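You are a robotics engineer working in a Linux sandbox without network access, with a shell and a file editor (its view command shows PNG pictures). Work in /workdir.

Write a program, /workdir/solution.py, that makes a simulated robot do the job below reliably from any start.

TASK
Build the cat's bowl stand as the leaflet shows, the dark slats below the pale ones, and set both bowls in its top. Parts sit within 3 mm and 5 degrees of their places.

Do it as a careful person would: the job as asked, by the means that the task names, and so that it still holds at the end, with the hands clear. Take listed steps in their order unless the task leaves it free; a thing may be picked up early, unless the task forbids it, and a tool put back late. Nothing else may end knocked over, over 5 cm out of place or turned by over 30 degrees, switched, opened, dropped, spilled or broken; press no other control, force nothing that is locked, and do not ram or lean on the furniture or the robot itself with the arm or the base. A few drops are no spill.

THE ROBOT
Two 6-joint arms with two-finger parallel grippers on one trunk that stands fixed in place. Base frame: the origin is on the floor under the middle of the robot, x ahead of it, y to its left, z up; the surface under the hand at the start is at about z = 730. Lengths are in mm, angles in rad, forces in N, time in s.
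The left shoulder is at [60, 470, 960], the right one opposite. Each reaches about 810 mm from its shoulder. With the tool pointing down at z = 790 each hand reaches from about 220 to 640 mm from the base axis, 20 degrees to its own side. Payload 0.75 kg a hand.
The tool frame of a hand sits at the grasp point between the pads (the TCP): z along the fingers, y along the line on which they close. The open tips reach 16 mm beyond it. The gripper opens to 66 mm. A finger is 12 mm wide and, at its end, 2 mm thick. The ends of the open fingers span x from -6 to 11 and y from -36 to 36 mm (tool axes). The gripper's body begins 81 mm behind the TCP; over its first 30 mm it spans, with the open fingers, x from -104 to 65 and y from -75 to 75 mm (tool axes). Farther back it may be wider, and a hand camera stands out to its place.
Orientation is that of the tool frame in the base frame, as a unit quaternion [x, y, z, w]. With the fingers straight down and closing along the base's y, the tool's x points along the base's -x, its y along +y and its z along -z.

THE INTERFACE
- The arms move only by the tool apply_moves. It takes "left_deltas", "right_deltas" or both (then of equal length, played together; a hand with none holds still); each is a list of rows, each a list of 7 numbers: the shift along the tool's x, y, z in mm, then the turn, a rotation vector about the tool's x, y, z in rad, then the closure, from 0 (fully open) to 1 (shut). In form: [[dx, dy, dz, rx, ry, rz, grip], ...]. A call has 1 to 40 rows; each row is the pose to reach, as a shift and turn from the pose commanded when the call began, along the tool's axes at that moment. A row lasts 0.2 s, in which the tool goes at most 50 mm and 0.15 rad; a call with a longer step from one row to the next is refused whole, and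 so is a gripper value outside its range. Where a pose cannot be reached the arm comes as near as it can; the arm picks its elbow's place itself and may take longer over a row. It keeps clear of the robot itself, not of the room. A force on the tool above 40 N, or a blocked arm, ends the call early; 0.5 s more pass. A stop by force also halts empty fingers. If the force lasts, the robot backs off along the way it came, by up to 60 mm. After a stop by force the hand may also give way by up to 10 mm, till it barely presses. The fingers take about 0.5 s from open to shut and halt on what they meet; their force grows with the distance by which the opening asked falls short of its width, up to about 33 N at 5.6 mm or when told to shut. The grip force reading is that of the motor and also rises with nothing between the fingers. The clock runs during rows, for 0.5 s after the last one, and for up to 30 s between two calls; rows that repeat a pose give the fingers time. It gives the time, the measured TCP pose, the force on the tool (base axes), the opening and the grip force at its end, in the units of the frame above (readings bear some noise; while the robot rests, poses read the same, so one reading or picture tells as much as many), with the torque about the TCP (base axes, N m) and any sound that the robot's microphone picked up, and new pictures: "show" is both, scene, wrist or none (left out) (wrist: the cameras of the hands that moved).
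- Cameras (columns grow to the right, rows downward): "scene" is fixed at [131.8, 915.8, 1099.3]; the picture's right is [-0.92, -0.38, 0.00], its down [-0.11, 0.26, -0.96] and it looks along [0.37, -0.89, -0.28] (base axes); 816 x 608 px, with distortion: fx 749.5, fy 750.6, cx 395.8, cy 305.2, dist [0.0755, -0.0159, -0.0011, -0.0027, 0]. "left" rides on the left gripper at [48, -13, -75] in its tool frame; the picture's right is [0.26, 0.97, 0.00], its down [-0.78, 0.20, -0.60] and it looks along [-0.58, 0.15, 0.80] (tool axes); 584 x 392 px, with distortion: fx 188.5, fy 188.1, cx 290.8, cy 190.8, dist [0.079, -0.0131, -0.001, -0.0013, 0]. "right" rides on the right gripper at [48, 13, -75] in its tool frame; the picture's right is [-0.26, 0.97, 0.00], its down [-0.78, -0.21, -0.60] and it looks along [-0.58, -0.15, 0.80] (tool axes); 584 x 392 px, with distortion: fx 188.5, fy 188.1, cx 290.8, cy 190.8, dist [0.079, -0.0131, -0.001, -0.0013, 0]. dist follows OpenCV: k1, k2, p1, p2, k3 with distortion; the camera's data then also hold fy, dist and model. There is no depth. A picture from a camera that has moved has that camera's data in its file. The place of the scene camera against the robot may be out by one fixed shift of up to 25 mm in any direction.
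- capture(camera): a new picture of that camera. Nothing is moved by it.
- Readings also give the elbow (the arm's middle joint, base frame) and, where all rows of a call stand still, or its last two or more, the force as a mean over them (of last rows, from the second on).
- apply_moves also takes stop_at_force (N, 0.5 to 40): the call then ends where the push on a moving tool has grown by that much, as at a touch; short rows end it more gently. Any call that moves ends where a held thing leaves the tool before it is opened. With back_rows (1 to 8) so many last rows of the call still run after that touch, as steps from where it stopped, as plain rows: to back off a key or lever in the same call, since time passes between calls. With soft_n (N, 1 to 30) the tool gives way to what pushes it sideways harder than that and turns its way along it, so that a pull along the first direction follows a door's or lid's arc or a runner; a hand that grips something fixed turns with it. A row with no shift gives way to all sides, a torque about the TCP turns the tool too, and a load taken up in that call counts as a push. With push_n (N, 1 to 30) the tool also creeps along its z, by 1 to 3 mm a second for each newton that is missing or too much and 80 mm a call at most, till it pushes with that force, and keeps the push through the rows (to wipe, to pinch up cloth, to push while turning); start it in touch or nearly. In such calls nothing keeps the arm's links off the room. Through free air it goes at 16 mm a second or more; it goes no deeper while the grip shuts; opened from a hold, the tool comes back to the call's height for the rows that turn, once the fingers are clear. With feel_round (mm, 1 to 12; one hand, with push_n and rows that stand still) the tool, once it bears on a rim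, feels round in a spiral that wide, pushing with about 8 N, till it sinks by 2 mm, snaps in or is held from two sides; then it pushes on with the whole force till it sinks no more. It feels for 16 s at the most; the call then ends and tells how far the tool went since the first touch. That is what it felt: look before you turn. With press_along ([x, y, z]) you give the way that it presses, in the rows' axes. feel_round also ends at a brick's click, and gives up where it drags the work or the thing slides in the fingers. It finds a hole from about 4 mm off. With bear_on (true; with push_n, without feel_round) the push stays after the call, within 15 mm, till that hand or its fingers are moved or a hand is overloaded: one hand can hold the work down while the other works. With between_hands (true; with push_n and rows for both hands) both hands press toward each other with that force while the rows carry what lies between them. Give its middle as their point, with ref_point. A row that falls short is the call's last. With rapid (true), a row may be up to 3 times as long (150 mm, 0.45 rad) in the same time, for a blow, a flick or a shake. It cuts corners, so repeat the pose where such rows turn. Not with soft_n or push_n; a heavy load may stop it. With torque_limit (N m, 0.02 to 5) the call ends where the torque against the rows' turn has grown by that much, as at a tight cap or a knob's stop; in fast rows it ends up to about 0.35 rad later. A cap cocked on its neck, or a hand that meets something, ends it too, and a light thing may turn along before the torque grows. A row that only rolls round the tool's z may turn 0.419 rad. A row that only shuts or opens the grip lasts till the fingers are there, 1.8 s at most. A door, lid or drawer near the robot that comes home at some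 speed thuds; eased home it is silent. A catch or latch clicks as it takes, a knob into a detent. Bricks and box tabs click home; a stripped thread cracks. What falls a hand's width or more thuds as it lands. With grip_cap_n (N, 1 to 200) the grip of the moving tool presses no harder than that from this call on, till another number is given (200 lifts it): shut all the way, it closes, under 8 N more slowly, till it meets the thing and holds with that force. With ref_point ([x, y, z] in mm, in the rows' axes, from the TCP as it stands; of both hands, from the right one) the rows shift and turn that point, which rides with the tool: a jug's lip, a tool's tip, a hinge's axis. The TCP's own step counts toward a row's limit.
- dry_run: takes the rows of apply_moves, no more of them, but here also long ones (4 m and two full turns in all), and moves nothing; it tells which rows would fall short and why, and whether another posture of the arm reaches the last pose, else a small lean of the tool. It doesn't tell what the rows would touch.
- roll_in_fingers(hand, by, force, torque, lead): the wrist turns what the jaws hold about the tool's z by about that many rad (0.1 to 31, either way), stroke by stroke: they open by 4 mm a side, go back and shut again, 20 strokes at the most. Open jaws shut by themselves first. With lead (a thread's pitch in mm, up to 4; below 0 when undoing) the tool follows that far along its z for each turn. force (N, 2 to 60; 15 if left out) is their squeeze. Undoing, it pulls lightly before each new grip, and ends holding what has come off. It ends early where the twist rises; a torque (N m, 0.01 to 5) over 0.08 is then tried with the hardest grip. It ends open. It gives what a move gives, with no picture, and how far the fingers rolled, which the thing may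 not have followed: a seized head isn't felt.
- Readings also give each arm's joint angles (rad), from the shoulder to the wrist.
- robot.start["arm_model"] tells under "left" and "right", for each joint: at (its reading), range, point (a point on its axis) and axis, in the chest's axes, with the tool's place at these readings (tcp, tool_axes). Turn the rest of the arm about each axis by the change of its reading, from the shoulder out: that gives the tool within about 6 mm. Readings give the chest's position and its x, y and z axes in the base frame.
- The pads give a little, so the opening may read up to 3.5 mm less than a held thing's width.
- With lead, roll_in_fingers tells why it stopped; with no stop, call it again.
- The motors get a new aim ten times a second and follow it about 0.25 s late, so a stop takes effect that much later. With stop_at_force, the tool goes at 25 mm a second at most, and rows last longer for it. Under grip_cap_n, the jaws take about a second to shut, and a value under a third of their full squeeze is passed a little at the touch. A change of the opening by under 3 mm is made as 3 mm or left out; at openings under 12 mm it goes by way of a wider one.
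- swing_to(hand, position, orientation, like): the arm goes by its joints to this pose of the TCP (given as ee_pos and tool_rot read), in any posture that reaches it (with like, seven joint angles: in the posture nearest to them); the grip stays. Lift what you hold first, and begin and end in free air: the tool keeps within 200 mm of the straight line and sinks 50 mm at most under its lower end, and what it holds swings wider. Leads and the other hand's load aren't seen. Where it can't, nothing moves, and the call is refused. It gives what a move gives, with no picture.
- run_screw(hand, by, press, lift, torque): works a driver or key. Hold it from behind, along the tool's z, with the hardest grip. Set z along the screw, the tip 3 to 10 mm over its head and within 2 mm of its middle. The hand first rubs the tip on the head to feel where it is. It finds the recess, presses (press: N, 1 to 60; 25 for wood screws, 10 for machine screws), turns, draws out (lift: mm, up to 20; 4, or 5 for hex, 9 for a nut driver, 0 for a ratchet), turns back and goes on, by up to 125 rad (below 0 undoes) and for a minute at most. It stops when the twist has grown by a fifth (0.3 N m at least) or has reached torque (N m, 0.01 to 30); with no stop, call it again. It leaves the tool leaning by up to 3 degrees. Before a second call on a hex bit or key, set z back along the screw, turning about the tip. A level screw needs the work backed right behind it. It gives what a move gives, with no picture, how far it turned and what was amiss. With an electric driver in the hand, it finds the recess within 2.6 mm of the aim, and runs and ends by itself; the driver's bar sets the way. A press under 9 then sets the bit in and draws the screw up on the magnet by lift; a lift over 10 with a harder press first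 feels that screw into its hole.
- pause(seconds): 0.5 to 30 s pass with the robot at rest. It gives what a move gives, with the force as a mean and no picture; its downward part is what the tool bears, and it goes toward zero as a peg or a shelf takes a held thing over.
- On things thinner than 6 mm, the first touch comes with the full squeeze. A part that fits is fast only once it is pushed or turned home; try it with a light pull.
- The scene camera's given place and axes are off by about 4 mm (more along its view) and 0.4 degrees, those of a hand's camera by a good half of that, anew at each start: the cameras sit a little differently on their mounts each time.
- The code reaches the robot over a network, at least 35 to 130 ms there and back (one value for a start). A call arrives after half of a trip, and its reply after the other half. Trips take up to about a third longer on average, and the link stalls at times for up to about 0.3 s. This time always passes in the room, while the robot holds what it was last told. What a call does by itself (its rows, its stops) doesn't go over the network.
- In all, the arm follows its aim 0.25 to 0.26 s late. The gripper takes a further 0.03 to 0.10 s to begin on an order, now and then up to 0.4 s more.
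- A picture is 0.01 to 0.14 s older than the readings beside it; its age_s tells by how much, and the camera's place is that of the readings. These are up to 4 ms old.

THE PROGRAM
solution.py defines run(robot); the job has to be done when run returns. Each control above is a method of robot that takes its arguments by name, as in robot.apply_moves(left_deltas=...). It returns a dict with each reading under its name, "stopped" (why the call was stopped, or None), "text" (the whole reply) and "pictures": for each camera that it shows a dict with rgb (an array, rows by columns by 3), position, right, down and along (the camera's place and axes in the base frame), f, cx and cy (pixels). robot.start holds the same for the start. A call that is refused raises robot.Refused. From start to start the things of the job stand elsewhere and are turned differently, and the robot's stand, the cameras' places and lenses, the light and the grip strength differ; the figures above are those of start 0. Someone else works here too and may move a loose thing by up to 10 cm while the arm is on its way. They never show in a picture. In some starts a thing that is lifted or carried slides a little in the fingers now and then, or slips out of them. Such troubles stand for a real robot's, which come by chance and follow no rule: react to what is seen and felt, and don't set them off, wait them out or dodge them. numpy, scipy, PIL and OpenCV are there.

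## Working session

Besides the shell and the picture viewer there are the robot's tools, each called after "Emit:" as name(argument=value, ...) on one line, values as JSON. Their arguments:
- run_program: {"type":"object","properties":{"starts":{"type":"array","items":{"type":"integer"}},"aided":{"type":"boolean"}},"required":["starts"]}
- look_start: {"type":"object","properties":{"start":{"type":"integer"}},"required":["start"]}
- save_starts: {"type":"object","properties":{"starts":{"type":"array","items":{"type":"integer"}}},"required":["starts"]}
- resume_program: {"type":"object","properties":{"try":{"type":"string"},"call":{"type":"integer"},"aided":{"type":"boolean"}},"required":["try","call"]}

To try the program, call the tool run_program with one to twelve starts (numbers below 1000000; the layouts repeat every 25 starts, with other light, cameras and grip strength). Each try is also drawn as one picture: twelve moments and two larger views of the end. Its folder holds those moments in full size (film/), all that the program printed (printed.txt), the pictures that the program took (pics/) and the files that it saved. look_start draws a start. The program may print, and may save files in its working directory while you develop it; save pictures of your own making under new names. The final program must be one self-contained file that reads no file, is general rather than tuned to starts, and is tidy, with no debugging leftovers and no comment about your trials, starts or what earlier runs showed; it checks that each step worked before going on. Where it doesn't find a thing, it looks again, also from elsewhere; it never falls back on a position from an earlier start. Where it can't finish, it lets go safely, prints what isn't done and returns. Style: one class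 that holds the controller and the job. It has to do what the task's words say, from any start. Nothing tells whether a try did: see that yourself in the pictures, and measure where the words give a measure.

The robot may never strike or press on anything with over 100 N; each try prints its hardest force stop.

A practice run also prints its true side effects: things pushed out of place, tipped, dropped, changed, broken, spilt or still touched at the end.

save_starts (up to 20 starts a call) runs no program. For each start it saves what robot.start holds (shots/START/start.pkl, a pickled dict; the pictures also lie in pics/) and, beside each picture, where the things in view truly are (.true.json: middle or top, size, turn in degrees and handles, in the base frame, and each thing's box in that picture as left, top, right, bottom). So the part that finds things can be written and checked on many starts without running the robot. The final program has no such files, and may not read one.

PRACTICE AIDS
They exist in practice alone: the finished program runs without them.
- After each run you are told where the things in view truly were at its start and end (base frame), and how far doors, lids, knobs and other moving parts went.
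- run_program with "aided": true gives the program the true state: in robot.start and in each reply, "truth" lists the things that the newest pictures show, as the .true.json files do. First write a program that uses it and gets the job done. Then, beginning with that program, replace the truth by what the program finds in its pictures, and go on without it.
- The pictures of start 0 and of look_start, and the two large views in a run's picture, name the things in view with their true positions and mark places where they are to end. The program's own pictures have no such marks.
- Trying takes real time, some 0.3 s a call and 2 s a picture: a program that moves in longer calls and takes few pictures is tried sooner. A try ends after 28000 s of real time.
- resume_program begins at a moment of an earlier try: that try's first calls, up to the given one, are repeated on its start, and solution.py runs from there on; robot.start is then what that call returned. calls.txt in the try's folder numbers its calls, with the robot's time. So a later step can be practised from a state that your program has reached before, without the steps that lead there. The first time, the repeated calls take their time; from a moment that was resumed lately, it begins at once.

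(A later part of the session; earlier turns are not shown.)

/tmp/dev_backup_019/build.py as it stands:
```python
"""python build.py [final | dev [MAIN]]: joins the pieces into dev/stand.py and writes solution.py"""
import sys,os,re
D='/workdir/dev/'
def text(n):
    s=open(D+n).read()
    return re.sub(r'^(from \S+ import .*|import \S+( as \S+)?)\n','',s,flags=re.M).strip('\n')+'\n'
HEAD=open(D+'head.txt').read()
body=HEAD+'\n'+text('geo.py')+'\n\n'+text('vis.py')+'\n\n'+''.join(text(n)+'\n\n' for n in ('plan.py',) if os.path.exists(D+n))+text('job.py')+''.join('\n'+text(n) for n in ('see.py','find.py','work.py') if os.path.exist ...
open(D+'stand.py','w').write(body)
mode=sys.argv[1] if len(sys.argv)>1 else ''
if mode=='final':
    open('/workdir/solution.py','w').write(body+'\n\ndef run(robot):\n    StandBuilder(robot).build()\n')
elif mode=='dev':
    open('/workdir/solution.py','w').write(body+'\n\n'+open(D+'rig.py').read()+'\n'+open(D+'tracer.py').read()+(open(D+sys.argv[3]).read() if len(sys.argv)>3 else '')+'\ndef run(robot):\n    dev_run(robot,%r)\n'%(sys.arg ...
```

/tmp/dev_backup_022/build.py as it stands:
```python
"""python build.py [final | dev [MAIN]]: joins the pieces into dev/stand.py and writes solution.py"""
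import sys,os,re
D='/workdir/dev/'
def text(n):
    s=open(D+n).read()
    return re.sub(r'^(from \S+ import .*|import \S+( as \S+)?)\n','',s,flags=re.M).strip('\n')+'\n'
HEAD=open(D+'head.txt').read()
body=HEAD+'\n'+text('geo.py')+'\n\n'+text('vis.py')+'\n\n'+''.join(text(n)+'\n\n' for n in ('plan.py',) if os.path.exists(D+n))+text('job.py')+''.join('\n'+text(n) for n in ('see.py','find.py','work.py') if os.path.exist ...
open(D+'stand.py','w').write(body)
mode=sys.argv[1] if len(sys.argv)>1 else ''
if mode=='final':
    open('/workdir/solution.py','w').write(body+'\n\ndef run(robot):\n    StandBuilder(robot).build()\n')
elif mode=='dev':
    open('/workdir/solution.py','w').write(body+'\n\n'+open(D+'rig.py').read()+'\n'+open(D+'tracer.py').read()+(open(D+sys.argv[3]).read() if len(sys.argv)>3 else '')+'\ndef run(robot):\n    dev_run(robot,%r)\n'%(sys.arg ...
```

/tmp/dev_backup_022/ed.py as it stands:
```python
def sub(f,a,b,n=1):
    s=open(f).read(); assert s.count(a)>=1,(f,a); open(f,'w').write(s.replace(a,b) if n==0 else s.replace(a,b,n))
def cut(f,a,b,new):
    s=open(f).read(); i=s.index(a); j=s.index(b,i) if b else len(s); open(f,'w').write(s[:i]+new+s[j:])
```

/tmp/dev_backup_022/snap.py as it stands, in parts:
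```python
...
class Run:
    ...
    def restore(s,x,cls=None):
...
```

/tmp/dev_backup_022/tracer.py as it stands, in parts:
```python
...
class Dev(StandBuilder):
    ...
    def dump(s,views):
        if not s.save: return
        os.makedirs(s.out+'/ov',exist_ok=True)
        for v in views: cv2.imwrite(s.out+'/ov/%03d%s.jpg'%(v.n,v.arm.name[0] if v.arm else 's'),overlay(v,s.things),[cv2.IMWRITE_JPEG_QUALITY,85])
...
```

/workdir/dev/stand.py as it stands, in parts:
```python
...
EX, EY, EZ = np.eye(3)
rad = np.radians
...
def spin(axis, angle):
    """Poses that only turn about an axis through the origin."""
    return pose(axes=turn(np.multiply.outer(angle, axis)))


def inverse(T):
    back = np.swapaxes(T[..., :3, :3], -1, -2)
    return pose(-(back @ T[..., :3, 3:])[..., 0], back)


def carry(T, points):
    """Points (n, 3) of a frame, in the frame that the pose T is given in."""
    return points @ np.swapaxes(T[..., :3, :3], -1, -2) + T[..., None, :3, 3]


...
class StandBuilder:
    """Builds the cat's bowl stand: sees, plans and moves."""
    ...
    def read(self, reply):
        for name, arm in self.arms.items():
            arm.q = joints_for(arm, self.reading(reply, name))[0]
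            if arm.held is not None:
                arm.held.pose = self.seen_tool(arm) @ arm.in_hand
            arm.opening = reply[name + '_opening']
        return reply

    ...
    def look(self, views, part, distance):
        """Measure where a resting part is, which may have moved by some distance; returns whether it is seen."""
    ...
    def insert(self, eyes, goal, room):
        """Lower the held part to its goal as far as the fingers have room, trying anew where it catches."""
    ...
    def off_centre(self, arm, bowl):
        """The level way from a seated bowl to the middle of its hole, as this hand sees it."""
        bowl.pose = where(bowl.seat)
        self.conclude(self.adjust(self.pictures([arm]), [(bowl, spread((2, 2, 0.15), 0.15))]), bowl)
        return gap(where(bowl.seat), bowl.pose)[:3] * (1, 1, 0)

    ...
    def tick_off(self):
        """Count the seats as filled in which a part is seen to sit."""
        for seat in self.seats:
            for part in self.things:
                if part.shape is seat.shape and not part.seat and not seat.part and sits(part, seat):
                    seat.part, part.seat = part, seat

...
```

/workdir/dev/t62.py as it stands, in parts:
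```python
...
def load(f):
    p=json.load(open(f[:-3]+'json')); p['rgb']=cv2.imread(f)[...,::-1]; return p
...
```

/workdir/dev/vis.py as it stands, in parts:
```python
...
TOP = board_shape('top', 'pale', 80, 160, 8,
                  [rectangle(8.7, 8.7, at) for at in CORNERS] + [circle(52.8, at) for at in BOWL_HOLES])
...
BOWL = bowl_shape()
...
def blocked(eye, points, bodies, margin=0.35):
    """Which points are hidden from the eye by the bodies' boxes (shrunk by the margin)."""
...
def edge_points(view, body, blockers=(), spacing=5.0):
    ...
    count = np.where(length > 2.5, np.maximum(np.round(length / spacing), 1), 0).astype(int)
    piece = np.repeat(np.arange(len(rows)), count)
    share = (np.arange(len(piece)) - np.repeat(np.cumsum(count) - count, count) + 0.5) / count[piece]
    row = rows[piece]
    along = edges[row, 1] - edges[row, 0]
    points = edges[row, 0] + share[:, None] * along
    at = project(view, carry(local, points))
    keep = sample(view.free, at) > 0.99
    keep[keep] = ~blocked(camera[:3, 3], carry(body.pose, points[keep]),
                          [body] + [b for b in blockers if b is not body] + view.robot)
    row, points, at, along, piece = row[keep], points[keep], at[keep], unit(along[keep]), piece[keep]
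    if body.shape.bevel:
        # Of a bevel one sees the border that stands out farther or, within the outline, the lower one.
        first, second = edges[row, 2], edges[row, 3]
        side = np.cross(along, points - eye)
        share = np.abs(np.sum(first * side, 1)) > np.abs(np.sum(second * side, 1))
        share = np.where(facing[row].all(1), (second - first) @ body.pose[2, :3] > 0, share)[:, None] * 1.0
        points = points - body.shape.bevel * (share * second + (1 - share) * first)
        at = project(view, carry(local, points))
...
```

```bash
cd /workdir/dev; export OMP_NUM_THREADS=1 OPENBLAS_NUM_THREADS=1; sed -n 1,135p job.py; sed -n 225,234p vis.py; grep -n "class Replay" -A32 rig.py
```

```text
WIDEST = 66.0
BOARD = 742.0  # the job's board lies on the bench
PLINTH_HEIGHT = BOARD + 23
PALE_WOOD = np.array([245, 230, 203])
# What each hand looks at first: x and y from the plinth (y to its own side), heading, distance.
SCAN = [(0, 50, -15, 360), (0, 110, -70, 270), (-120, 90, -10, 270), (-200, 120, 0, 270), (-160, 300, 0, 270),
        (-50, 280, 0, 270), (60, 280, 0, 280), (-50, 400, 60, 280), (-70, 200, -90, 280),
        (-240, 260, -90, 290), (-160, 380, -90, 290)]
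SHORTEST_SPAN, LONGEST_SPAN = 270.0, 596.0  # from shoulder to wrist
STRETCH = 3.0  # how much of its reserve in reach a hand may use for a part that it already holds
SLACK = 13.0  # how much wider than a part the fingers open to pass it
NUDGE = 1.8  # from how far off the middle of its hole a bowl is nudged back
RUN_UP = 15.0  # how far behind a slab the fingers come down to push it
MEETING = np.array([390.0, 0.0, 930.0])  # where one hand passes a part to the other
STOPOVER = 5.0  # what it costs, beside awkward poses, to set a part down on its way
TURNING = [0, 1, 3, 4, 5, 6]  # the robot lists seven joints, of which these turn
# How far the errors of an arm's readings may go: joint zeros (rad), the shoulder's place (mm),
# and the camera's place on the hand (mm, rad).
ARM_ERRORS = np.array([0.015, 0.008, 0.01] + [0.04] * 3 + [12.0] * 3 + [0.4, 0.4, 0.7] + [0.004] * 3)


class Trouble(Exception):
    """A step did not work as it should."""


class StandBuilder:
    """Builds the cat's bowl stand: sees, plans and moves."""

    def __init__(self, robot):
        self.robot = robot
        self.arms = {name: self.make_arm(name, side) for name, side in (('left', 1), ('right', -1))}
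        self.read(robot.start)
        self.scene_pose = camera_pose(robot.start['pictures']['scene'])
        self.plinth, self.rack = thing(PLINTH, pose()), thing(RACK, pose())
        self.steps = seats_on(self.plinth)
        self.seats = [seat for step in self.steps for seat in step]
        self.site = self.ground = self.last = self.dropped_at = None
        self.things, self.rounds, self.replans, self.stale = [], 0, 0, False
        self.balance = {name: np.ones(3, np.float32) for name in ('scene', *self.arms)}

    # ------------------------------------------------------------ the arms and their errors

    def make_arm(self, name, side):
        start = self.robot.start
        model = start['arm_model'][name]
        points = np.array(model['point'])
        arm = Record(name=name, side=side, shoulder=points[1] + start['chest position'],
                     upper=np.linalg.norm(points[3] - points[1]), fore=np.linalg.norm(points[5] - points[3]),
                     tool=np.linalg.norm(model['tcp'] - points[5]),
                     errors=np.zeros(len(ARM_ERRORS)), doubt=np.diag(ARM_ERRORS ** 2),
                     trim=np.zeros((2, 6)), command=None, in_step=False, grip=0.0, held=None,
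                     bias=np.eye(4), lens=None, shunned=np.zeros((0, 4, 4)))
        arm.mount = inverse(self.reading(start, name)) @ camera_pose(start['pictures'][name])
        q = joints_for(arm, self.reading(start, name))[0]
        axes = jacobian(arm, q)[3:].T
        arm.signs = np.sign(np.sum(axes * np.array(model['axis'])[TURNING], 1))
        arm.zeros = q - arm.signs * np.array(model['at'])[TURNING]
        arm.limits = np.sort(arm.signs * np.array(model['range'])[TURNING].T + arm.zeros, 0) + \
            np.outer([1, -1], [0.1, 0.04, 0.1, 1.2, 0.1, 0.15])
        return arm

    @staticmethod
    def reading(reply, name):
        return pose(reply[name + '_ee_pos'], Rotation.from_quat(reply[name + '_tool_rot']).as_matrix())

    def read(self, reply):
        for name, arm in self.arms.items():
            arm.q = joints_for(arm, self.reading(reply, name))[0]
            if arm.held is not None:
                arm.held.pose = self.seen_tool(arm) @ arm.in_hand
            arm.opening = reply[name + '_opening']
        return reply

    @staticmethod
    def true_tool(arm, q=None, errors=None):
        """Where the tool truly is at these motor angles."""
        q, errors = arm.q if q is None else q, arm.errors if errors is None else errors
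        return shifted(tool_pose(arm, q + errors[..., :6]), errors[..., 6:9])

    def seen_tool(self, arm):
        """Where the tool is, given the last picture from about here."""
        return inverse(arm.bias) @ self.true_tool(arm)

    @staticmethod
    def true_mount(arm, errors=None):
        return nudge(np.eye(4), (arm.errors if errors is None else errors)[..., 9:]) @ arm.mount

    @staticmethod
    def motor_angles(arm, tool):
        """The motor angles that truly bring the tool to these poses, and the wrist's span."""
        q, span = joints_for(arm, shifted(tool, -arm.errors[6:9]), least_bend=0.25)
        return q - arm.errors[:6], span

    def reachable(self, arm, tool, stretch=0.0):
        """Whether the hand gets to these poses with some reserve, which stretch (mm) uses up."""
        q, span = self.motor_angles(arm, tool)
        within = (q > arm.limits[0] - stretch / 200) & (q < arm.limits[1] + stretch / 200)
        within = within.all(-1) & (span > SHORTEST_SPAN - 10 * stretch) & (span < LONGEST_SPAN + stretch)
        return within & (np.abs(q[..., 4] - 1.125) < 0.825 + stretch / 50)

    def links(self, arm, q=None):
        """The arm's links, as things that hide and hinder."""
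        q = arm.q if q is None else q
        frames, tool = shifted(link_poses(arm, q + arm.errors[:6]), arm.errors[6:9]), self.true_tool(arm, q)
        return [thing(PALM, tool), thing(finger_shape(arm.opening), tool), thing(LINK, frames[2]),
                thing(LINK, frames[1]), thing(COLUMN, frames[0])]

    def expect(self, views):
        """Put one hand's views where the arm's known errors place them; returns that belief."""
        arm, slopes = views[0].arm, []
        probes = arm.errors + 0.01 * np.diag(ARM_ERRORS)
        for view in views:
            view.pose, view.mount = self.true_tool(arm, view.q), self.true_mount(arm)
            moved = self.true_tool(arm, view.q, probes) @ self.true_mount(arm, probes) @ inverse(view.mount)
            slopes.append(gap(moved, view.pose).T / (0.01 * ARM_ERRORS))
        slope = np.vstack(slopes)
        known = belief(views, slope @ arm.doubt @ slope.T + np.kron(np.eye(len(views)), spread(0.45, 0.12)))
        known.slope = slope
        return known

    def learn(self, known):
        """Update an arm's errors from where its pictures turned out to be taken; the rest is its bias there."""
        arm, last = known.items[0].arm, known.items[-1]
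        gain = arm.doubt @ known.slope.T @ np.linalg.inv(known.doubt)
        arm.errors = arm.errors + gain @ gap(np.array([view.pose for view in known.items]), known.poses).ravel()
        arm.doubt = arm.doubt - gain @ (known.doubt - known.left) @ gain.T + np.diag((0.01 * ARM_ERRORS) ** 2)
        arm.bias = self.true_tool(arm, last.q) @ inverse(last.pose)

    # ------------------------------------------------------------ moving

    @staticmethod
    def lag(arm, q):
        """How far the joints rest from their command after moving up and after moving down."""
        reach = arm.upper * np.sin(q[1]) + arm.fore * np.sin(q[1] + q[2])
        levers = -jacobian(arm, q)[2]
            enter, leave = np.minimum(low, high).max(2), np.maximum(low, high).min(2)
            rows = rows[((enter < leave) & (enter < 1) & (leave > 0)).any(0)]
            if not len(rows):
                break
        hidden[rows] = True
    return hidden


# ---------------------------------------------------------------- edges in a picture

32:class Replay:
33-    class Refused(Exception): pass
34-    def __init__(s,d,stop=None):
35-        s.L=read_log(d); s.start=unpack(s.L[0][2]); s.n=0; s.stop=stop; s.last=s.start
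36-    def __getattr__(s,name):
37-        def call(**k):
38-            if s.n+1>=len(s.L) or s.n==s.stop: raise End()
39-            s.n+=1; nm,kk,r=s.L[s.n]
40-            if nm!=name or (name=='capture' and kk!=k): raise End(f'diverged at {s.n}: {nm} vs {name}')
41-            if isinstance(r,str): raise s.Refused(r)
42-            s.last=r
43-            return unpack(r)
44-        return call
```

```bash
cd /workdir/dev; export OMP_NUM_THREADS=1 OPENBLAS_NUM_THREADS=1; cat > t69.py <<'EOF'
"""t69.py TAG part/parts: off_centre replayed against the truth"""
from snap import *
import re
out=[]
for d in sorted(glob.glob('/workdir/runs/02[235]_start*'))[int(sys.argv[2])::2]:
    tr=open(d+'/trace.txt').read()
    offs=[(int(m.group(1)),m.group(2)) for m in re.finditer(r'#(\d+) +OFF (\w+)',tr)]
    if not offs: continue
    r=Run(d.split('/')[-1]); last=None
    for n,hand in offs:
        x=[s for s in r.snaps if s['n']<n and s['kind']=='look'][-1]
        if x is not last:
            b,views,part=r.restore(x); b.tp=None; b.p=lambda *a:None; b.look(views,part,5); b.tick_off(); last=x
        if not part.seat: print('not seated',d,n); continue
        b.read(next(L[2] for L in r.R.L[n::-1] if 'left_ee_pos' in L[2])); r.R.n=n-2
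        o=-StandBuilder.off_centre(b,b.arms[hand],part)[:2]
        T=r.R.L[n][2]['truth']; pl=next((t for t in T if 'plinth' in t['name']),None)
        if pl:
            R=spin(EZ,-rad((pl['yaw']+180)%180-90))[:2,:2]
            t=min((R@(np.array(t['centre'])-pl['centre'])[:2]-part.seat.local[:2,3] for t in T if 'cat bowl' in t['name']),key=np.linalg.norm)
            out.append((d[-12:],n,hand,o,t))
pickle.dump(out,open('/tmp/off_%s_%s.pkl'%tuple(sys.argv[1:3]),'wb'))
EOF
cat > t70.py <<'EOF'
import pickle,sys,numpy as np
np.set_printoptions(precision=1,suppress=True)
for tag in sys.argv[1:]:
    O=sum((pickle.load(open('/tmp/off_%s_%d.pkl'%(tag,k),'rb')) for k in (0,1)),[])
    E=np.array([o[3]-o[4] for o in O]); print(tag,len(O),'rms',np.sqrt((E**2).mean(0)).round(2).tolist(),'n>1.2',(np.linalg.norm(E,axis=1)>1.2).sum())
    for k in np.argsort(-np.linalg.norm(E,axis=1))[:6]: print('   ',*O[k])
EOF
(timeout 560 python t69.py a 0 > /tmp/o0.txt 2>&1 &) ; timeout 560 python t69.py a 1; sleep 10; cat /tmp/o0.txt; python t70.py a
```

```text
a 84 rms [0.56, 0.63] n>1.2 15
    023_start116 473 right [-0.2 -3.2] [ 0. -1.]
    023_start113 497 right [ 1.4 -3.1] [ 0.8 -1. ]
    023_start113 486 right [ 1.7 -3. ] [ 1.8 -1. ]
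    025_start132 665 left [-2.3 -2.3] [-1. -1.]
    023_start116 476 right [ 0.6 -2.5] [ 0. -1.]
    022_start110 590 left [-1.4 -2.5] [ 0. -3.]
```

```bash
cd /workdir/dev; export OMP_NUM_THREADS=1 OPENBLAS_NUM_THREADS=1; cat > /tmp/e6.py <<'EOF'
import sys; sys.path.insert(0,'/workdir/dev')
from ed import *
sub('vis.py','''        hidden[rows] = True
    return hidden
''','''        hidden[rows] = True
    return hidden


def covered(points, bodies):
    """Which points lie right under the flange of a bowl."""
    inner = [carry(inverse(body.pose), points) for body in bodies if body.shape is BOWL]
    return np.any([(np.hypot(x, y) < 59) & (np.abs(z) < 4) for x, y, z in map(np.transpose, inner)], 0)
''')
sub('vis.py','''    keep[keep] = ~blocked(camera[:3, 3], carry(body.pose, points[keep]),
                          [body] + [b for b in blockers if b is not body] + view.robot)
''','''    others, world = [other for other in blockers if other is not body], carry(body.pose, points[keep])
    keep[keep] = ~(blocked(camera[:3, 3], world, [body, *others, *view.robot]) |
                   covered(world, others if body.shape is TOP else ()))
''')
EOF
python /tmp/e6.py; python build.py; (timeout 560 python t69.py b 0 > /tmp/o0.txt 2>&1 &) ; timeout 560 python t69.py b 1; sleep 10; cat /tmp/o0.txt; python t70.py a b
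```

```text
a 84 rms [0.56, 0.63] n>1.2 15
    023_start116 473 right [-0.2 -3.2] [ 0. -1.]
    023_start113 497 right [ 1.4 -3.1] [ 0.8 -1. ]
    023_start113 486 right [ 1.7 -3. ] [ 1.8 -1. ]
    025_start132 665 left [-2.3 -2.3] [-1. -1.]
    023_start116 476 right [ 0.6 -2.5] [ 0. -1.]
    022_start110 590 left [-1.4 -2.5] [ 0. -3.]
b 84 rms [0.54, 0.44] n>1.2 7
    025_start132 665 left [-2.1 -2. ] [-1. -1.]
    022_start110 590 left [-1.3 -2.3] [ 0. -3.]
    025_start131 543 left [ 0.8 -1.2] [ 2. -2.]
    022_start115 542 left [-0.9 -0.8] [-2.  0.]
    022_start110 587 left [-1.1 -2.4] [ 0. -3.]
    022_start111 529 right [1.1 0. ] [-0.2 -0. ]
```

```bash
cd /workdir/dev; export OMP_NUM_THREADS=1 OPENBLAS_NUM_THREADS=1; sed -i 's/^NUDGE = 1.8 /NUDGE = 1.6 /' job.py; python build.py final; cd ..; awk 'length>120{print FILENAME": "FNR}' solution.py; diff /tmp/final_v3.py solution.py; cp solution.py /tmp/final_v4.py
```

```text
359a360,365
> def covered(points, bodies):
>     """Which points lie right under the flange of a bowl."""
>     inner = [carry(inverse(body.pose), points) for body in bodies if body.shape is BOWL]
>     return np.any([(np.hypot(x, y) < 59) & (np.abs(z) < 4) for x, y, z in map(np.transpose, inner)], 0)
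> 
> 
381,382c387,389
<     keep[keep] = ~blocked(camera[:3, 3], carry(body.pose, points[keep]),
<                           [body] + [b for b in blockers if b is not body] + view.robot)
---
>     others, world = [other for other in blockers if other is not body], carry(body.pose, points[keep])
>     keep[keep] = ~(blocked(camera[:3, 3], world, [body, *others, *view.robot]) |
>                    covered(world, others if body.shape is TOP else ()))
1025c1032
< NUDGE = 1.8  # from how far off the middle of its hole a bowl is nudged back
---
> NUDGE = 1.6  # from how far off the middle of its hole a bowl is nudged back
```

Emit:
run_program(starts=[145,146,147,148,149,150,151,152])

```text
start 145: the program ran to its end; ended at 903 s after 578 calls; force stops 0; side effects: none; picture: runs/027_start145/film.png
truly, at the start (base frame, mm): grooved leg middle [353.0, 63.0, 789.0], turned -130.0 degrees; grooved leg middle [345.0, -38.0, 789.0], turned 127.0 degrees; grooved leg middle [371.0, 237.0, 789.0], turned -106.0 degrees; grooved leg middle [423.0, -102.0, 789.0], turned 60.0 degrees; dark side slat middle [515.0, -138.0, 758.0], turned 0.0 degrees; dark side slat middle [515.0, -206.0, 758.0], turned 0.0 degrees; pale side slat middle [515.0, -172.0, 758.0], turned 0.0 degrees; pale side slat middle [515.0, -240.0, 758.0], turned 0.0 degrees; end panel middle [435.0, 480.0, 774.0], turned 0.0 degrees; end panel middle [575.0, 480.0, 774.0], turned 0.0 degrees; stand top middle [520.0, 360.0, 768.0], turned 0.0 degrees; cat bowl middle [424.0, -344.0, 763.0], turned -17.0 degrees; cat bowl middle [590.0, -323.0, 763.0], turned -90.0 degrees; stand plinth middle [560.0, 62.0, 753.0], turned -90.0 degrees; bowl stand job board middle [595.0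, 62.0, 745.0], turned -90.0 degrees
truly, at the end (base frame, mm): grooved leg middle [500.0, 202.0, 797.0], turned -90.0 degrees; grooved leg middle [621.0, -78.0, 797.0], turned 90.0 degrees; grooved leg middle [620.0, 202.0, 797.0], turned -180.0 degrees; grooved leg middle [501.0, -78.0, 797.0], turned 0.0 degrees; dark side slat middle [500.0, 62.0, 781.0], turned 90.0 degrees; pale side slat middle [500.0, 62.0, 812.0], turned 90.0 degrees; end panel middle [561.0, 202.0, 797.0], turned 0.0 degrees; stand top middle [561.0, 62.0, 837.0], turned 90.0 degrees; cat bowl middle [561.0, 127.0, 828.0], turned -49.0 degrees; cat bowl middle [560.0, -6.0, 828.0], turned -149.0 degrees
The stand is built and both bowls are in it.

start 146: the program ran to its end; ended at 1036 s after 629 calls; force stops 0; side effects: none; picture: runs/027_start146/film.png
truly, at the start (base frame, mm): grooved leg middle [357.0, 168.0, 789.0], turned -171.0 degrees; grooved leg middle [399.0, 237.0, 789.0], turned 108.0 degrees; grooved leg middle [347.0, 221.0, 789.0], turned -125.0 degrees; grooved leg middle [353.0, -94.0, 789.0], turned -50.0 degrees; dark side slat middle [515.0, -138.0, 758.0], turned 0.0 degrees; dark side slat middle [515.0, -206.0, 758.0], turned 0.0 degrees; pale side slat middle [515.0, -172.0, 758.0], turned 0.0 degrees; pale side slat middle [515.0, -240.0, 758.0], turned 0.0 degrees; end panel middle [435.0, 480.0, 774.0], turned 0.0 degrees; end panel middle [575.0, 480.0, 774.0], turned 0.0 degrees; stand top middle [520.0, 360.0, 768.0], turned 0.0 degrees; cat bowl middle [411.0, -405.0, 760.0], turned 21.0 degrees; cat bowl middle [590.0, -323.0, 763.0], turned -90.0 degrees; stand plinth middle [560.0, 62.0, 753.0], turned -90.0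 degrees; bowl stand job board middle [595.0, 62.0, 745.0], turned -90.0 degrees; bowl stand leaflet middle [766.0, 62.0, 875.0], turned -90.0 degrees
truly, at the end (base frame, mm): grooved leg middle [620.0, -78.0, 797.0], turned 90.0 degrees; grooved leg middle [500.0, 202.0, 797.0], turned -91.0 degrees; grooved leg middle [620.0, 202.0, 797.0], turned -180.0 degrees; grooved leg middle [500.0, -78.0, 797.0], turned 1.0 degrees; dark side slat middle [500.0, 62.0, 781.0], turned 90.0 degrees; pale side slat middle [500.0, 62.0, 812.0], turned 90.0 degrees; end panel middle [561.0, -78.0, 797.0], turned 0.0 degrees; end panel middle [561.0, 202.0, 797.0], turned 0.0 degrees; stand top middle [560.0, 62.0, 837.0], turned 90.0 degrees; cat bowl middle [560.0, -4.0, 828.0], turned 127.0 degrees; cat bowl middle [560.0, 128.0, 828.0], turned -95.0 degrees
Trying anew, as the right hand was stopped: stopped in row 5 (right hand): the held thing left the tool; the commanded pose is now the measured one
The stand is built and both bowls are in it.

start 147: the program ran to its end; ended at 926 s after 551 calls; force stops 0; side effects: none; picture: runs/027_start147/film.png
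truly, at the start (base frame, mm): grooved leg middle [300.0, 37.0, 789.0], turned -95.0 degrees; grooved leg middle [423.0, 123.0, 777.0], turned -82.0 degrees; grooved leg middle [313.0, 91.0, 789.0], turned -165.0 degrees; grooved leg middle [360.0, 54.0, 790.0], turned 0.0 degrees; dark side slat middle [465.0, -38.0, 758.0], turned 0.0 degrees; dark side slat middle [465.0, -106.0, 758.0], turned 0.0 degrees; pale side slat middle [465.0, -72.0, 758.0], turned 0.0 degrees; pale side slat middle [465.0, -140.0, 758.0], turned 0.0 degrees; end panel middle [385.0, 580.0, 774.0], turned 0.0 degrees; end panel middle [525.0, 580.0, 774.0], turned 0.0 degrees; stand top middle [470.0, 460.0, 768.0], turned 0.0 degrees; cat bowl middle [401.0, -302.0, 760.0], turned -85.0 degrees; cat bowl middle [540.0, -223.0, 763.0], turned -90.0 degrees; stand plinth middle [510.0, 162.0, 753.0], turned -90.0 degrees; bowl stand job board middle [545.0, 162.0, 745.0], turned -90.0 degrees; bowl stand leaflet middle [716.0, 162.0, 875.0], turned -90.0 degrees
truly, at the end (base frame, mm): grooved leg middle [449.0, 22.0, 797.0], turned 0.0 degrees; grooved leg middle [569.0, 22.0, 797.0], turned 90.0 degrees; grooved leg middle [570.0, 302.0, 797.0], turned 180.0 degrees; grooved leg middle [450.0, 302.0, 797.0], turned -90.0 degrees; dark side slat middle [449.0, 163.0, 781.0], turned 90.0 degrees; pale side slat middle [450.0, 162.0, 812.0], turned 90.0 degrees; end panel middle [509.0, 22.0, 797.0], turned 0.0 degrees; stand top middle [509.0, 162.0, 837.0], turned -90.0 degrees; cat bowl middle [510.0, 96.0, 828.0], turned 88.0 degrees; cat bowl middle [510.0, 230.0, 828.0], turned 49.0 degrees
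Trying anew, as no bowl is found within reach
The stand is built and both bowls are in it.

start 148: the program ran to its end; ended at 928 s after 577 calls; force stops 0; side effects: none; picture: runs/027_start148/film.png
truly, at the start (base frame, mm): grooved leg middle [347.0, 102.0, 789.0], turned -97.0 degrees; grooved leg middle [346.0, 174.0, 789.0], turned -145.0 degrees; grooved leg middle [355.0, -59.0, 789.0], turned 160.0 degrees; grooved leg middle [414.0, 249.0, 789.0], turned 70.0 degrees; dark side slat middle [515.0, -138.0, 758.0], turned 0.0 degrees; dark side slat middle [515.0, -206.0, 758.0], turned 0.0 degrees; pale side slat middle [515.0, -172.0, 758.0], turned 0.0 degrees; pale side slat middle [515.0, -240.0, 758.0], turned 0.0 degrees; end panel middle [435.0, 480.0, 774.0], turned 0.0 degrees; end panel middle [575.0, 480.0, 774.0], turned 0.0 degrees; stand top middle [520.0, 360.0, 768.0], turned 0.0 degrees; cat bowl middle [439.0, -379.0, 763.0], turned 148.0 degrees; cat bowl middle [590.0, -323.0, 763.0], turned -90.0 degrees; stand plinth middle [560.0, 62.0, 753.0], turned -90.0 degrees; bowl stand job board middle [595.0, 62.0, 745.0], turned -90.0 degrees
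truly, at the end (base frame, mm): grooved leg middle [621.0, -77.0, 797.0], turned 90.0 degrees; grooved leg middle [500.0, 202.0, 797.0], turned -90.0 degrees; grooved leg middle [501.0, -78.0, 797.0], turned 0.0 degrees; grooved leg middle [620.0, 202.0, 797.0], turned -180.0 degrees; dark side slat middle [500.0, 62.0, 781.0], turned 90.0 degrees; pale side slat middle [500.0, 63.0, 812.0], turned 90.0 degrees; end panel middle [560.0, 202.0, 797.0], turned 0.0 degrees; stand top middle [561.0, 62.0, 837.0], turned -90.0 degrees; cat bowl middle [561.0, 129.0, 828.0], turned 123.0 degrees; cat bowl middle [562.0, -3.0, 828.0], turned -119.0 degrees
The stand is built and both bowls are in it.

start 149: the program ran to its end; ended at 1112 s after 670 calls; force stops 0; side effects: none; picture: runs/027_start149/film.png
truly, at the start (base frame, mm): grooved leg middle [361.0, 220.0, 789.0], turned -173.0 degrees; grooved leg middle [354.0, -22.0, 789.0], turned -162.0 degrees; grooved leg middle [360.0, 131.0, 789.0], turned 84.0 degrees; grooved leg middle [464.0, 97.0, 776.0], turned 78.0 degrees; dark side slat middle [515.0, -138.0, 758.0], turned 0.0 degrees; dark side slat middle [515.0, -206.0, 758.0], turned 0.0 degrees; pale side slat middle [515.0, -172.0, 758.0], turned 0.0 degrees; pale side slat middle [515.0, -240.0, 758.0], turned 0.0 degrees; end panel middle [435.0, 480.0, 774.0], turned 0.0 degrees; end panel middle [575.0, 480.0, 774.0], turned 0.0 degrees; stand top middle [520.0, 360.0, 768.0], turned 0.0 degrees; cat bowl middle [391.0, -324.0, 763.0], turned 79.0 degrees; cat bowl middle [590.0, -323.0, 763.0], turned -90.0 degrees; stand plinth middle [560.0, 62.0, 753.0], turned -90.0 degrees; bowl stand job board middle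 [595.0, 62.0, 745.0], turned -90.0 degrees
truly, at the end (base frame, mm): grooved leg middle [500.0, 202.0, 797.0], turned -90.0 degrees; grooved leg middle [501.0, -78.0, 797.0], turned 0.0 degrees; grooved leg middle [620.0, 203.0, 797.0], turned -180.0 degrees; grooved leg middle [621.0, -77.0, 797.0], turned 90.0 degrees; dark side slat middle [500.0, 62.0, 781.0], turned 90.0 degrees; pale side slat middle [500.0, 62.0, 812.0], turned 90.0 degrees; end panel middle [560.0, -78.0, 797.0], turned -180.0 degrees; stand top middle [560.0, 62.0, 837.0], turned 90.0 degrees; cat bowl middle [561.0, -3.0, 828.0], turned -46.0 degrees; cat bowl middle [560.0, 128.0, 828.0], turned -29.0 degrees
The stand is built and both bowls are in it.

start 150: the program ran to its end; ended at 904 s after 551 calls; force stops 0; side effects: none; picture: runs/027_start150/film.png
truly, at the start (base frame, mm): grooved leg middle [363.0, 1.0, 789.0], turned 160.0 degrees; grooved leg middle [451.0, 146.0, 756.0], turned -173.0 degrees; grooved leg middle [355.0, 85.0, 789.0], turned -116.0 degrees; grooved leg middle [448.0, -105.0, 756.0], turned 70.0 degrees; dark side slat middle [515.0, -140.0, 758.0], turned 0.0 degrees; dark side slat middle [515.0, -206.0, 758.0], turned 0.0 degrees; pale side slat middle [515.0, -172.0, 758.0], turned 0.0 degrees; pale side slat middle [515.0, -240.0, 758.0], turned 0.0 degrees; end panel middle [435.0, 480.0, 774.0], turned 0.0 degrees; end panel middle [575.0, 480.0, 774.0], turned 0.0 degrees; stand top middle [520.0, 360.0, 768.0], turned 0.0 degrees; cat bowl middle [418.0, -364.0, 763.0], turned -62.0 degrees; cat bowl middle [590.0, -323.0, 763.0], turned -90.0 degrees; stand plinth middle [560.0, 62.0, 753.0], turned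 -90.0 degrees; bowl stand job board middle [595.0, 62.0, 745.0], turned -90.0 degrees; scrap tray middle [612.0, -450.0, 741.0], turned -90.0 degrees
truly, at the end (base frame, mm): grooved leg middle [501.0, -78.0, 797.0], turned 0.0 degrees; grooved leg middle [622.0, 202.0, 797.0], turned 180.0 degrees; grooved leg middle [502.0, 202.0, 797.0], turned -90.0 degrees; grooved leg middle [621.0, -78.0, 797.0], turned 180.0 degrees; dark side slat middle [502.0, 62.0, 781.0], turned 90.0 degrees; pale side slat middle [501.0, 62.0, 812.0], turned 90.0 degrees; end panel middle [560.0, -78.0, 797.0], turned 180.0 degrees; stand top middle [561.0, 62.0, 837.0], turned 90.0 degrees; cat bowl middle [563.0, 128.0, 828.0], turned -172.0 degrees; cat bowl middle [562.0, -4.0, 828.0], turned -150.0 degrees
The stand is built and both bowls are in it.

start 151: the program ran to its end; ended at 1004 s after 629 calls; force stops 0; side effects: none; picture: runs/027_start151/film.png
truly, at the start (base frame, mm): grooved leg middle [468.0, -42.0, 774.0], turned -62.0 degrees; grooved leg middle [366.0, -79.0, 789.0], turned 100.0 degrees; grooved leg middle [334.0, 20.0, 756.0], turned -113.0 degrees; grooved leg middle [359.0, -22.0, 789.0], turned 49.0 degrees; dark side slat middle [515.0, -138.0, 758.0], turned 0.0 degrees; dark side slat middle [515.0, -206.0, 758.0], turned 0.0 degrees; pale side slat middle [515.0, -172.0, 758.0], turned 0.0 degrees; pale side slat middle [515.0, -240.0, 758.0], turned 0.0 degrees; end panel middle [435.0, 480.0, 774.0], turned 0.0 degrees; end panel middle [575.0, 480.0, 774.0], turned 0.0 degrees; stand top middle [520.0, 360.0, 768.0], turned 0.0 degrees; cat bowl middle [407.0, -382.0, 763.0], turned -74.0 degrees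; cat bowl middle [609.0, -319.0, 763.0], turned 89.0 degrees; stand plinth middle [560.0, 62.0, 753.0], turned -90.0 degrees; bowl stand job board middle [595.0, 62.0, 745.0], turned -90.0 degrees
truly, at the end (base frame, mm): grooved leg middle [618.0, 202.0, 797.0], turned -180.0 degrees; grooved leg middle [498.0, 202.0, 797.0], turned -90.0 degrees; grooved leg middle [619.0, -78.0, 797.0], turned -180.0 degrees; grooved leg middle [500.0, -78.0, 797.0], turned 0.0 degrees; dark side slat middle [499.0, 63.0, 781.0], turned 90.0 degrees; pale side slat middle [499.0, 62.0, 812.0], turned 90.0 degrees; end panel middle [559.0, -77.0, 797.0], turned 0.0 degrees; stand top middle [559.0, 62.0, 837.0], turned 90.0 degrees; cat bowl middle [559.0, -2.0, 828.0], turned -90.0 degrees; cat bowl middle [558.0, 128.0, 828.0], turned 76.0 degrees
The stand is built and both bowls are in it.

start 152: the program ran to its end; ended at 890 s after 552 calls; force stops 0; side effects: none; picture: runs/027_start152/film.png
truly, at the start (base frame, mm): grooved leg middle [366.0, 173.0, 789.0], turned 35.0 degrees; grooved leg middle [373.0, 234.0, 789.0], turned -13.0 degrees; grooved leg middle [376.0, -92.0, 789.0], turned 11.0 degrees; grooved leg middle [346.0, -148.0, 789.0], turned 37.0 degrees; dark side slat middle [515.0, -138.0, 758.0], turned 0.0 degrees; dark side slat middle [515.0, -206.0, 758.0], turned 0.0 degrees; pale side slat middle [515.0, -172.0, 758.0], turned 0.0 degrees; pale side slat middle [515.0, -240.0, 758.0], turned 0.0 degrees; end panel middle [435.0, 480.0, 774.0], turned 0.0 degrees; end panel middle [575.0, 480.0, 774.0], turned 0.0 degrees; stand top middle [520.0, 360.0, 768.0], turned 0.0 degrees; cat bowl middle [440.0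, -323.0, 763.0], turned -90.0 degrees; cat bowl middle [590.0, -323.0, 763.0], turned -90.0 degrees; stand plinth middle [560.0, 62.0, 753.0], turned -90.0 degrees; bowl stand job board middle [595.0, 62.0, 745.0], turned -90.0 degrees
truly, at the end (base frame, mm): grooved leg middle [619.0, 203.0, 797.0], turned -180.0 degrees; grooved leg middle [499.0, 202.0, 797.0], turned -90.0 degrees; grooved leg middle [500.0, -78.0, 797.0], turned 0.0 degrees; grooved leg middle [620.0, -77.0, 797.0], turned 90.0 degrees; dark side slat middle [499.0, 62.0, 781.0], turned 90.0 degrees; pale side slat middle [499.0, 62.0, 812.0], turned 90.0 degrees; end panel middle [559.0, 202.0, 797.0], turned 0.0 degrees; stand top middle [560.0, 63.0, 837.0], turned 90.0 degrees; cat bowl middle [558.0, 128.0, 828.0], turned 150.0 degrees; cat bowl middle [560.0, -2.0, 828.0], turned -118.0 degrees
The stand is built and both bowls are in it.
```

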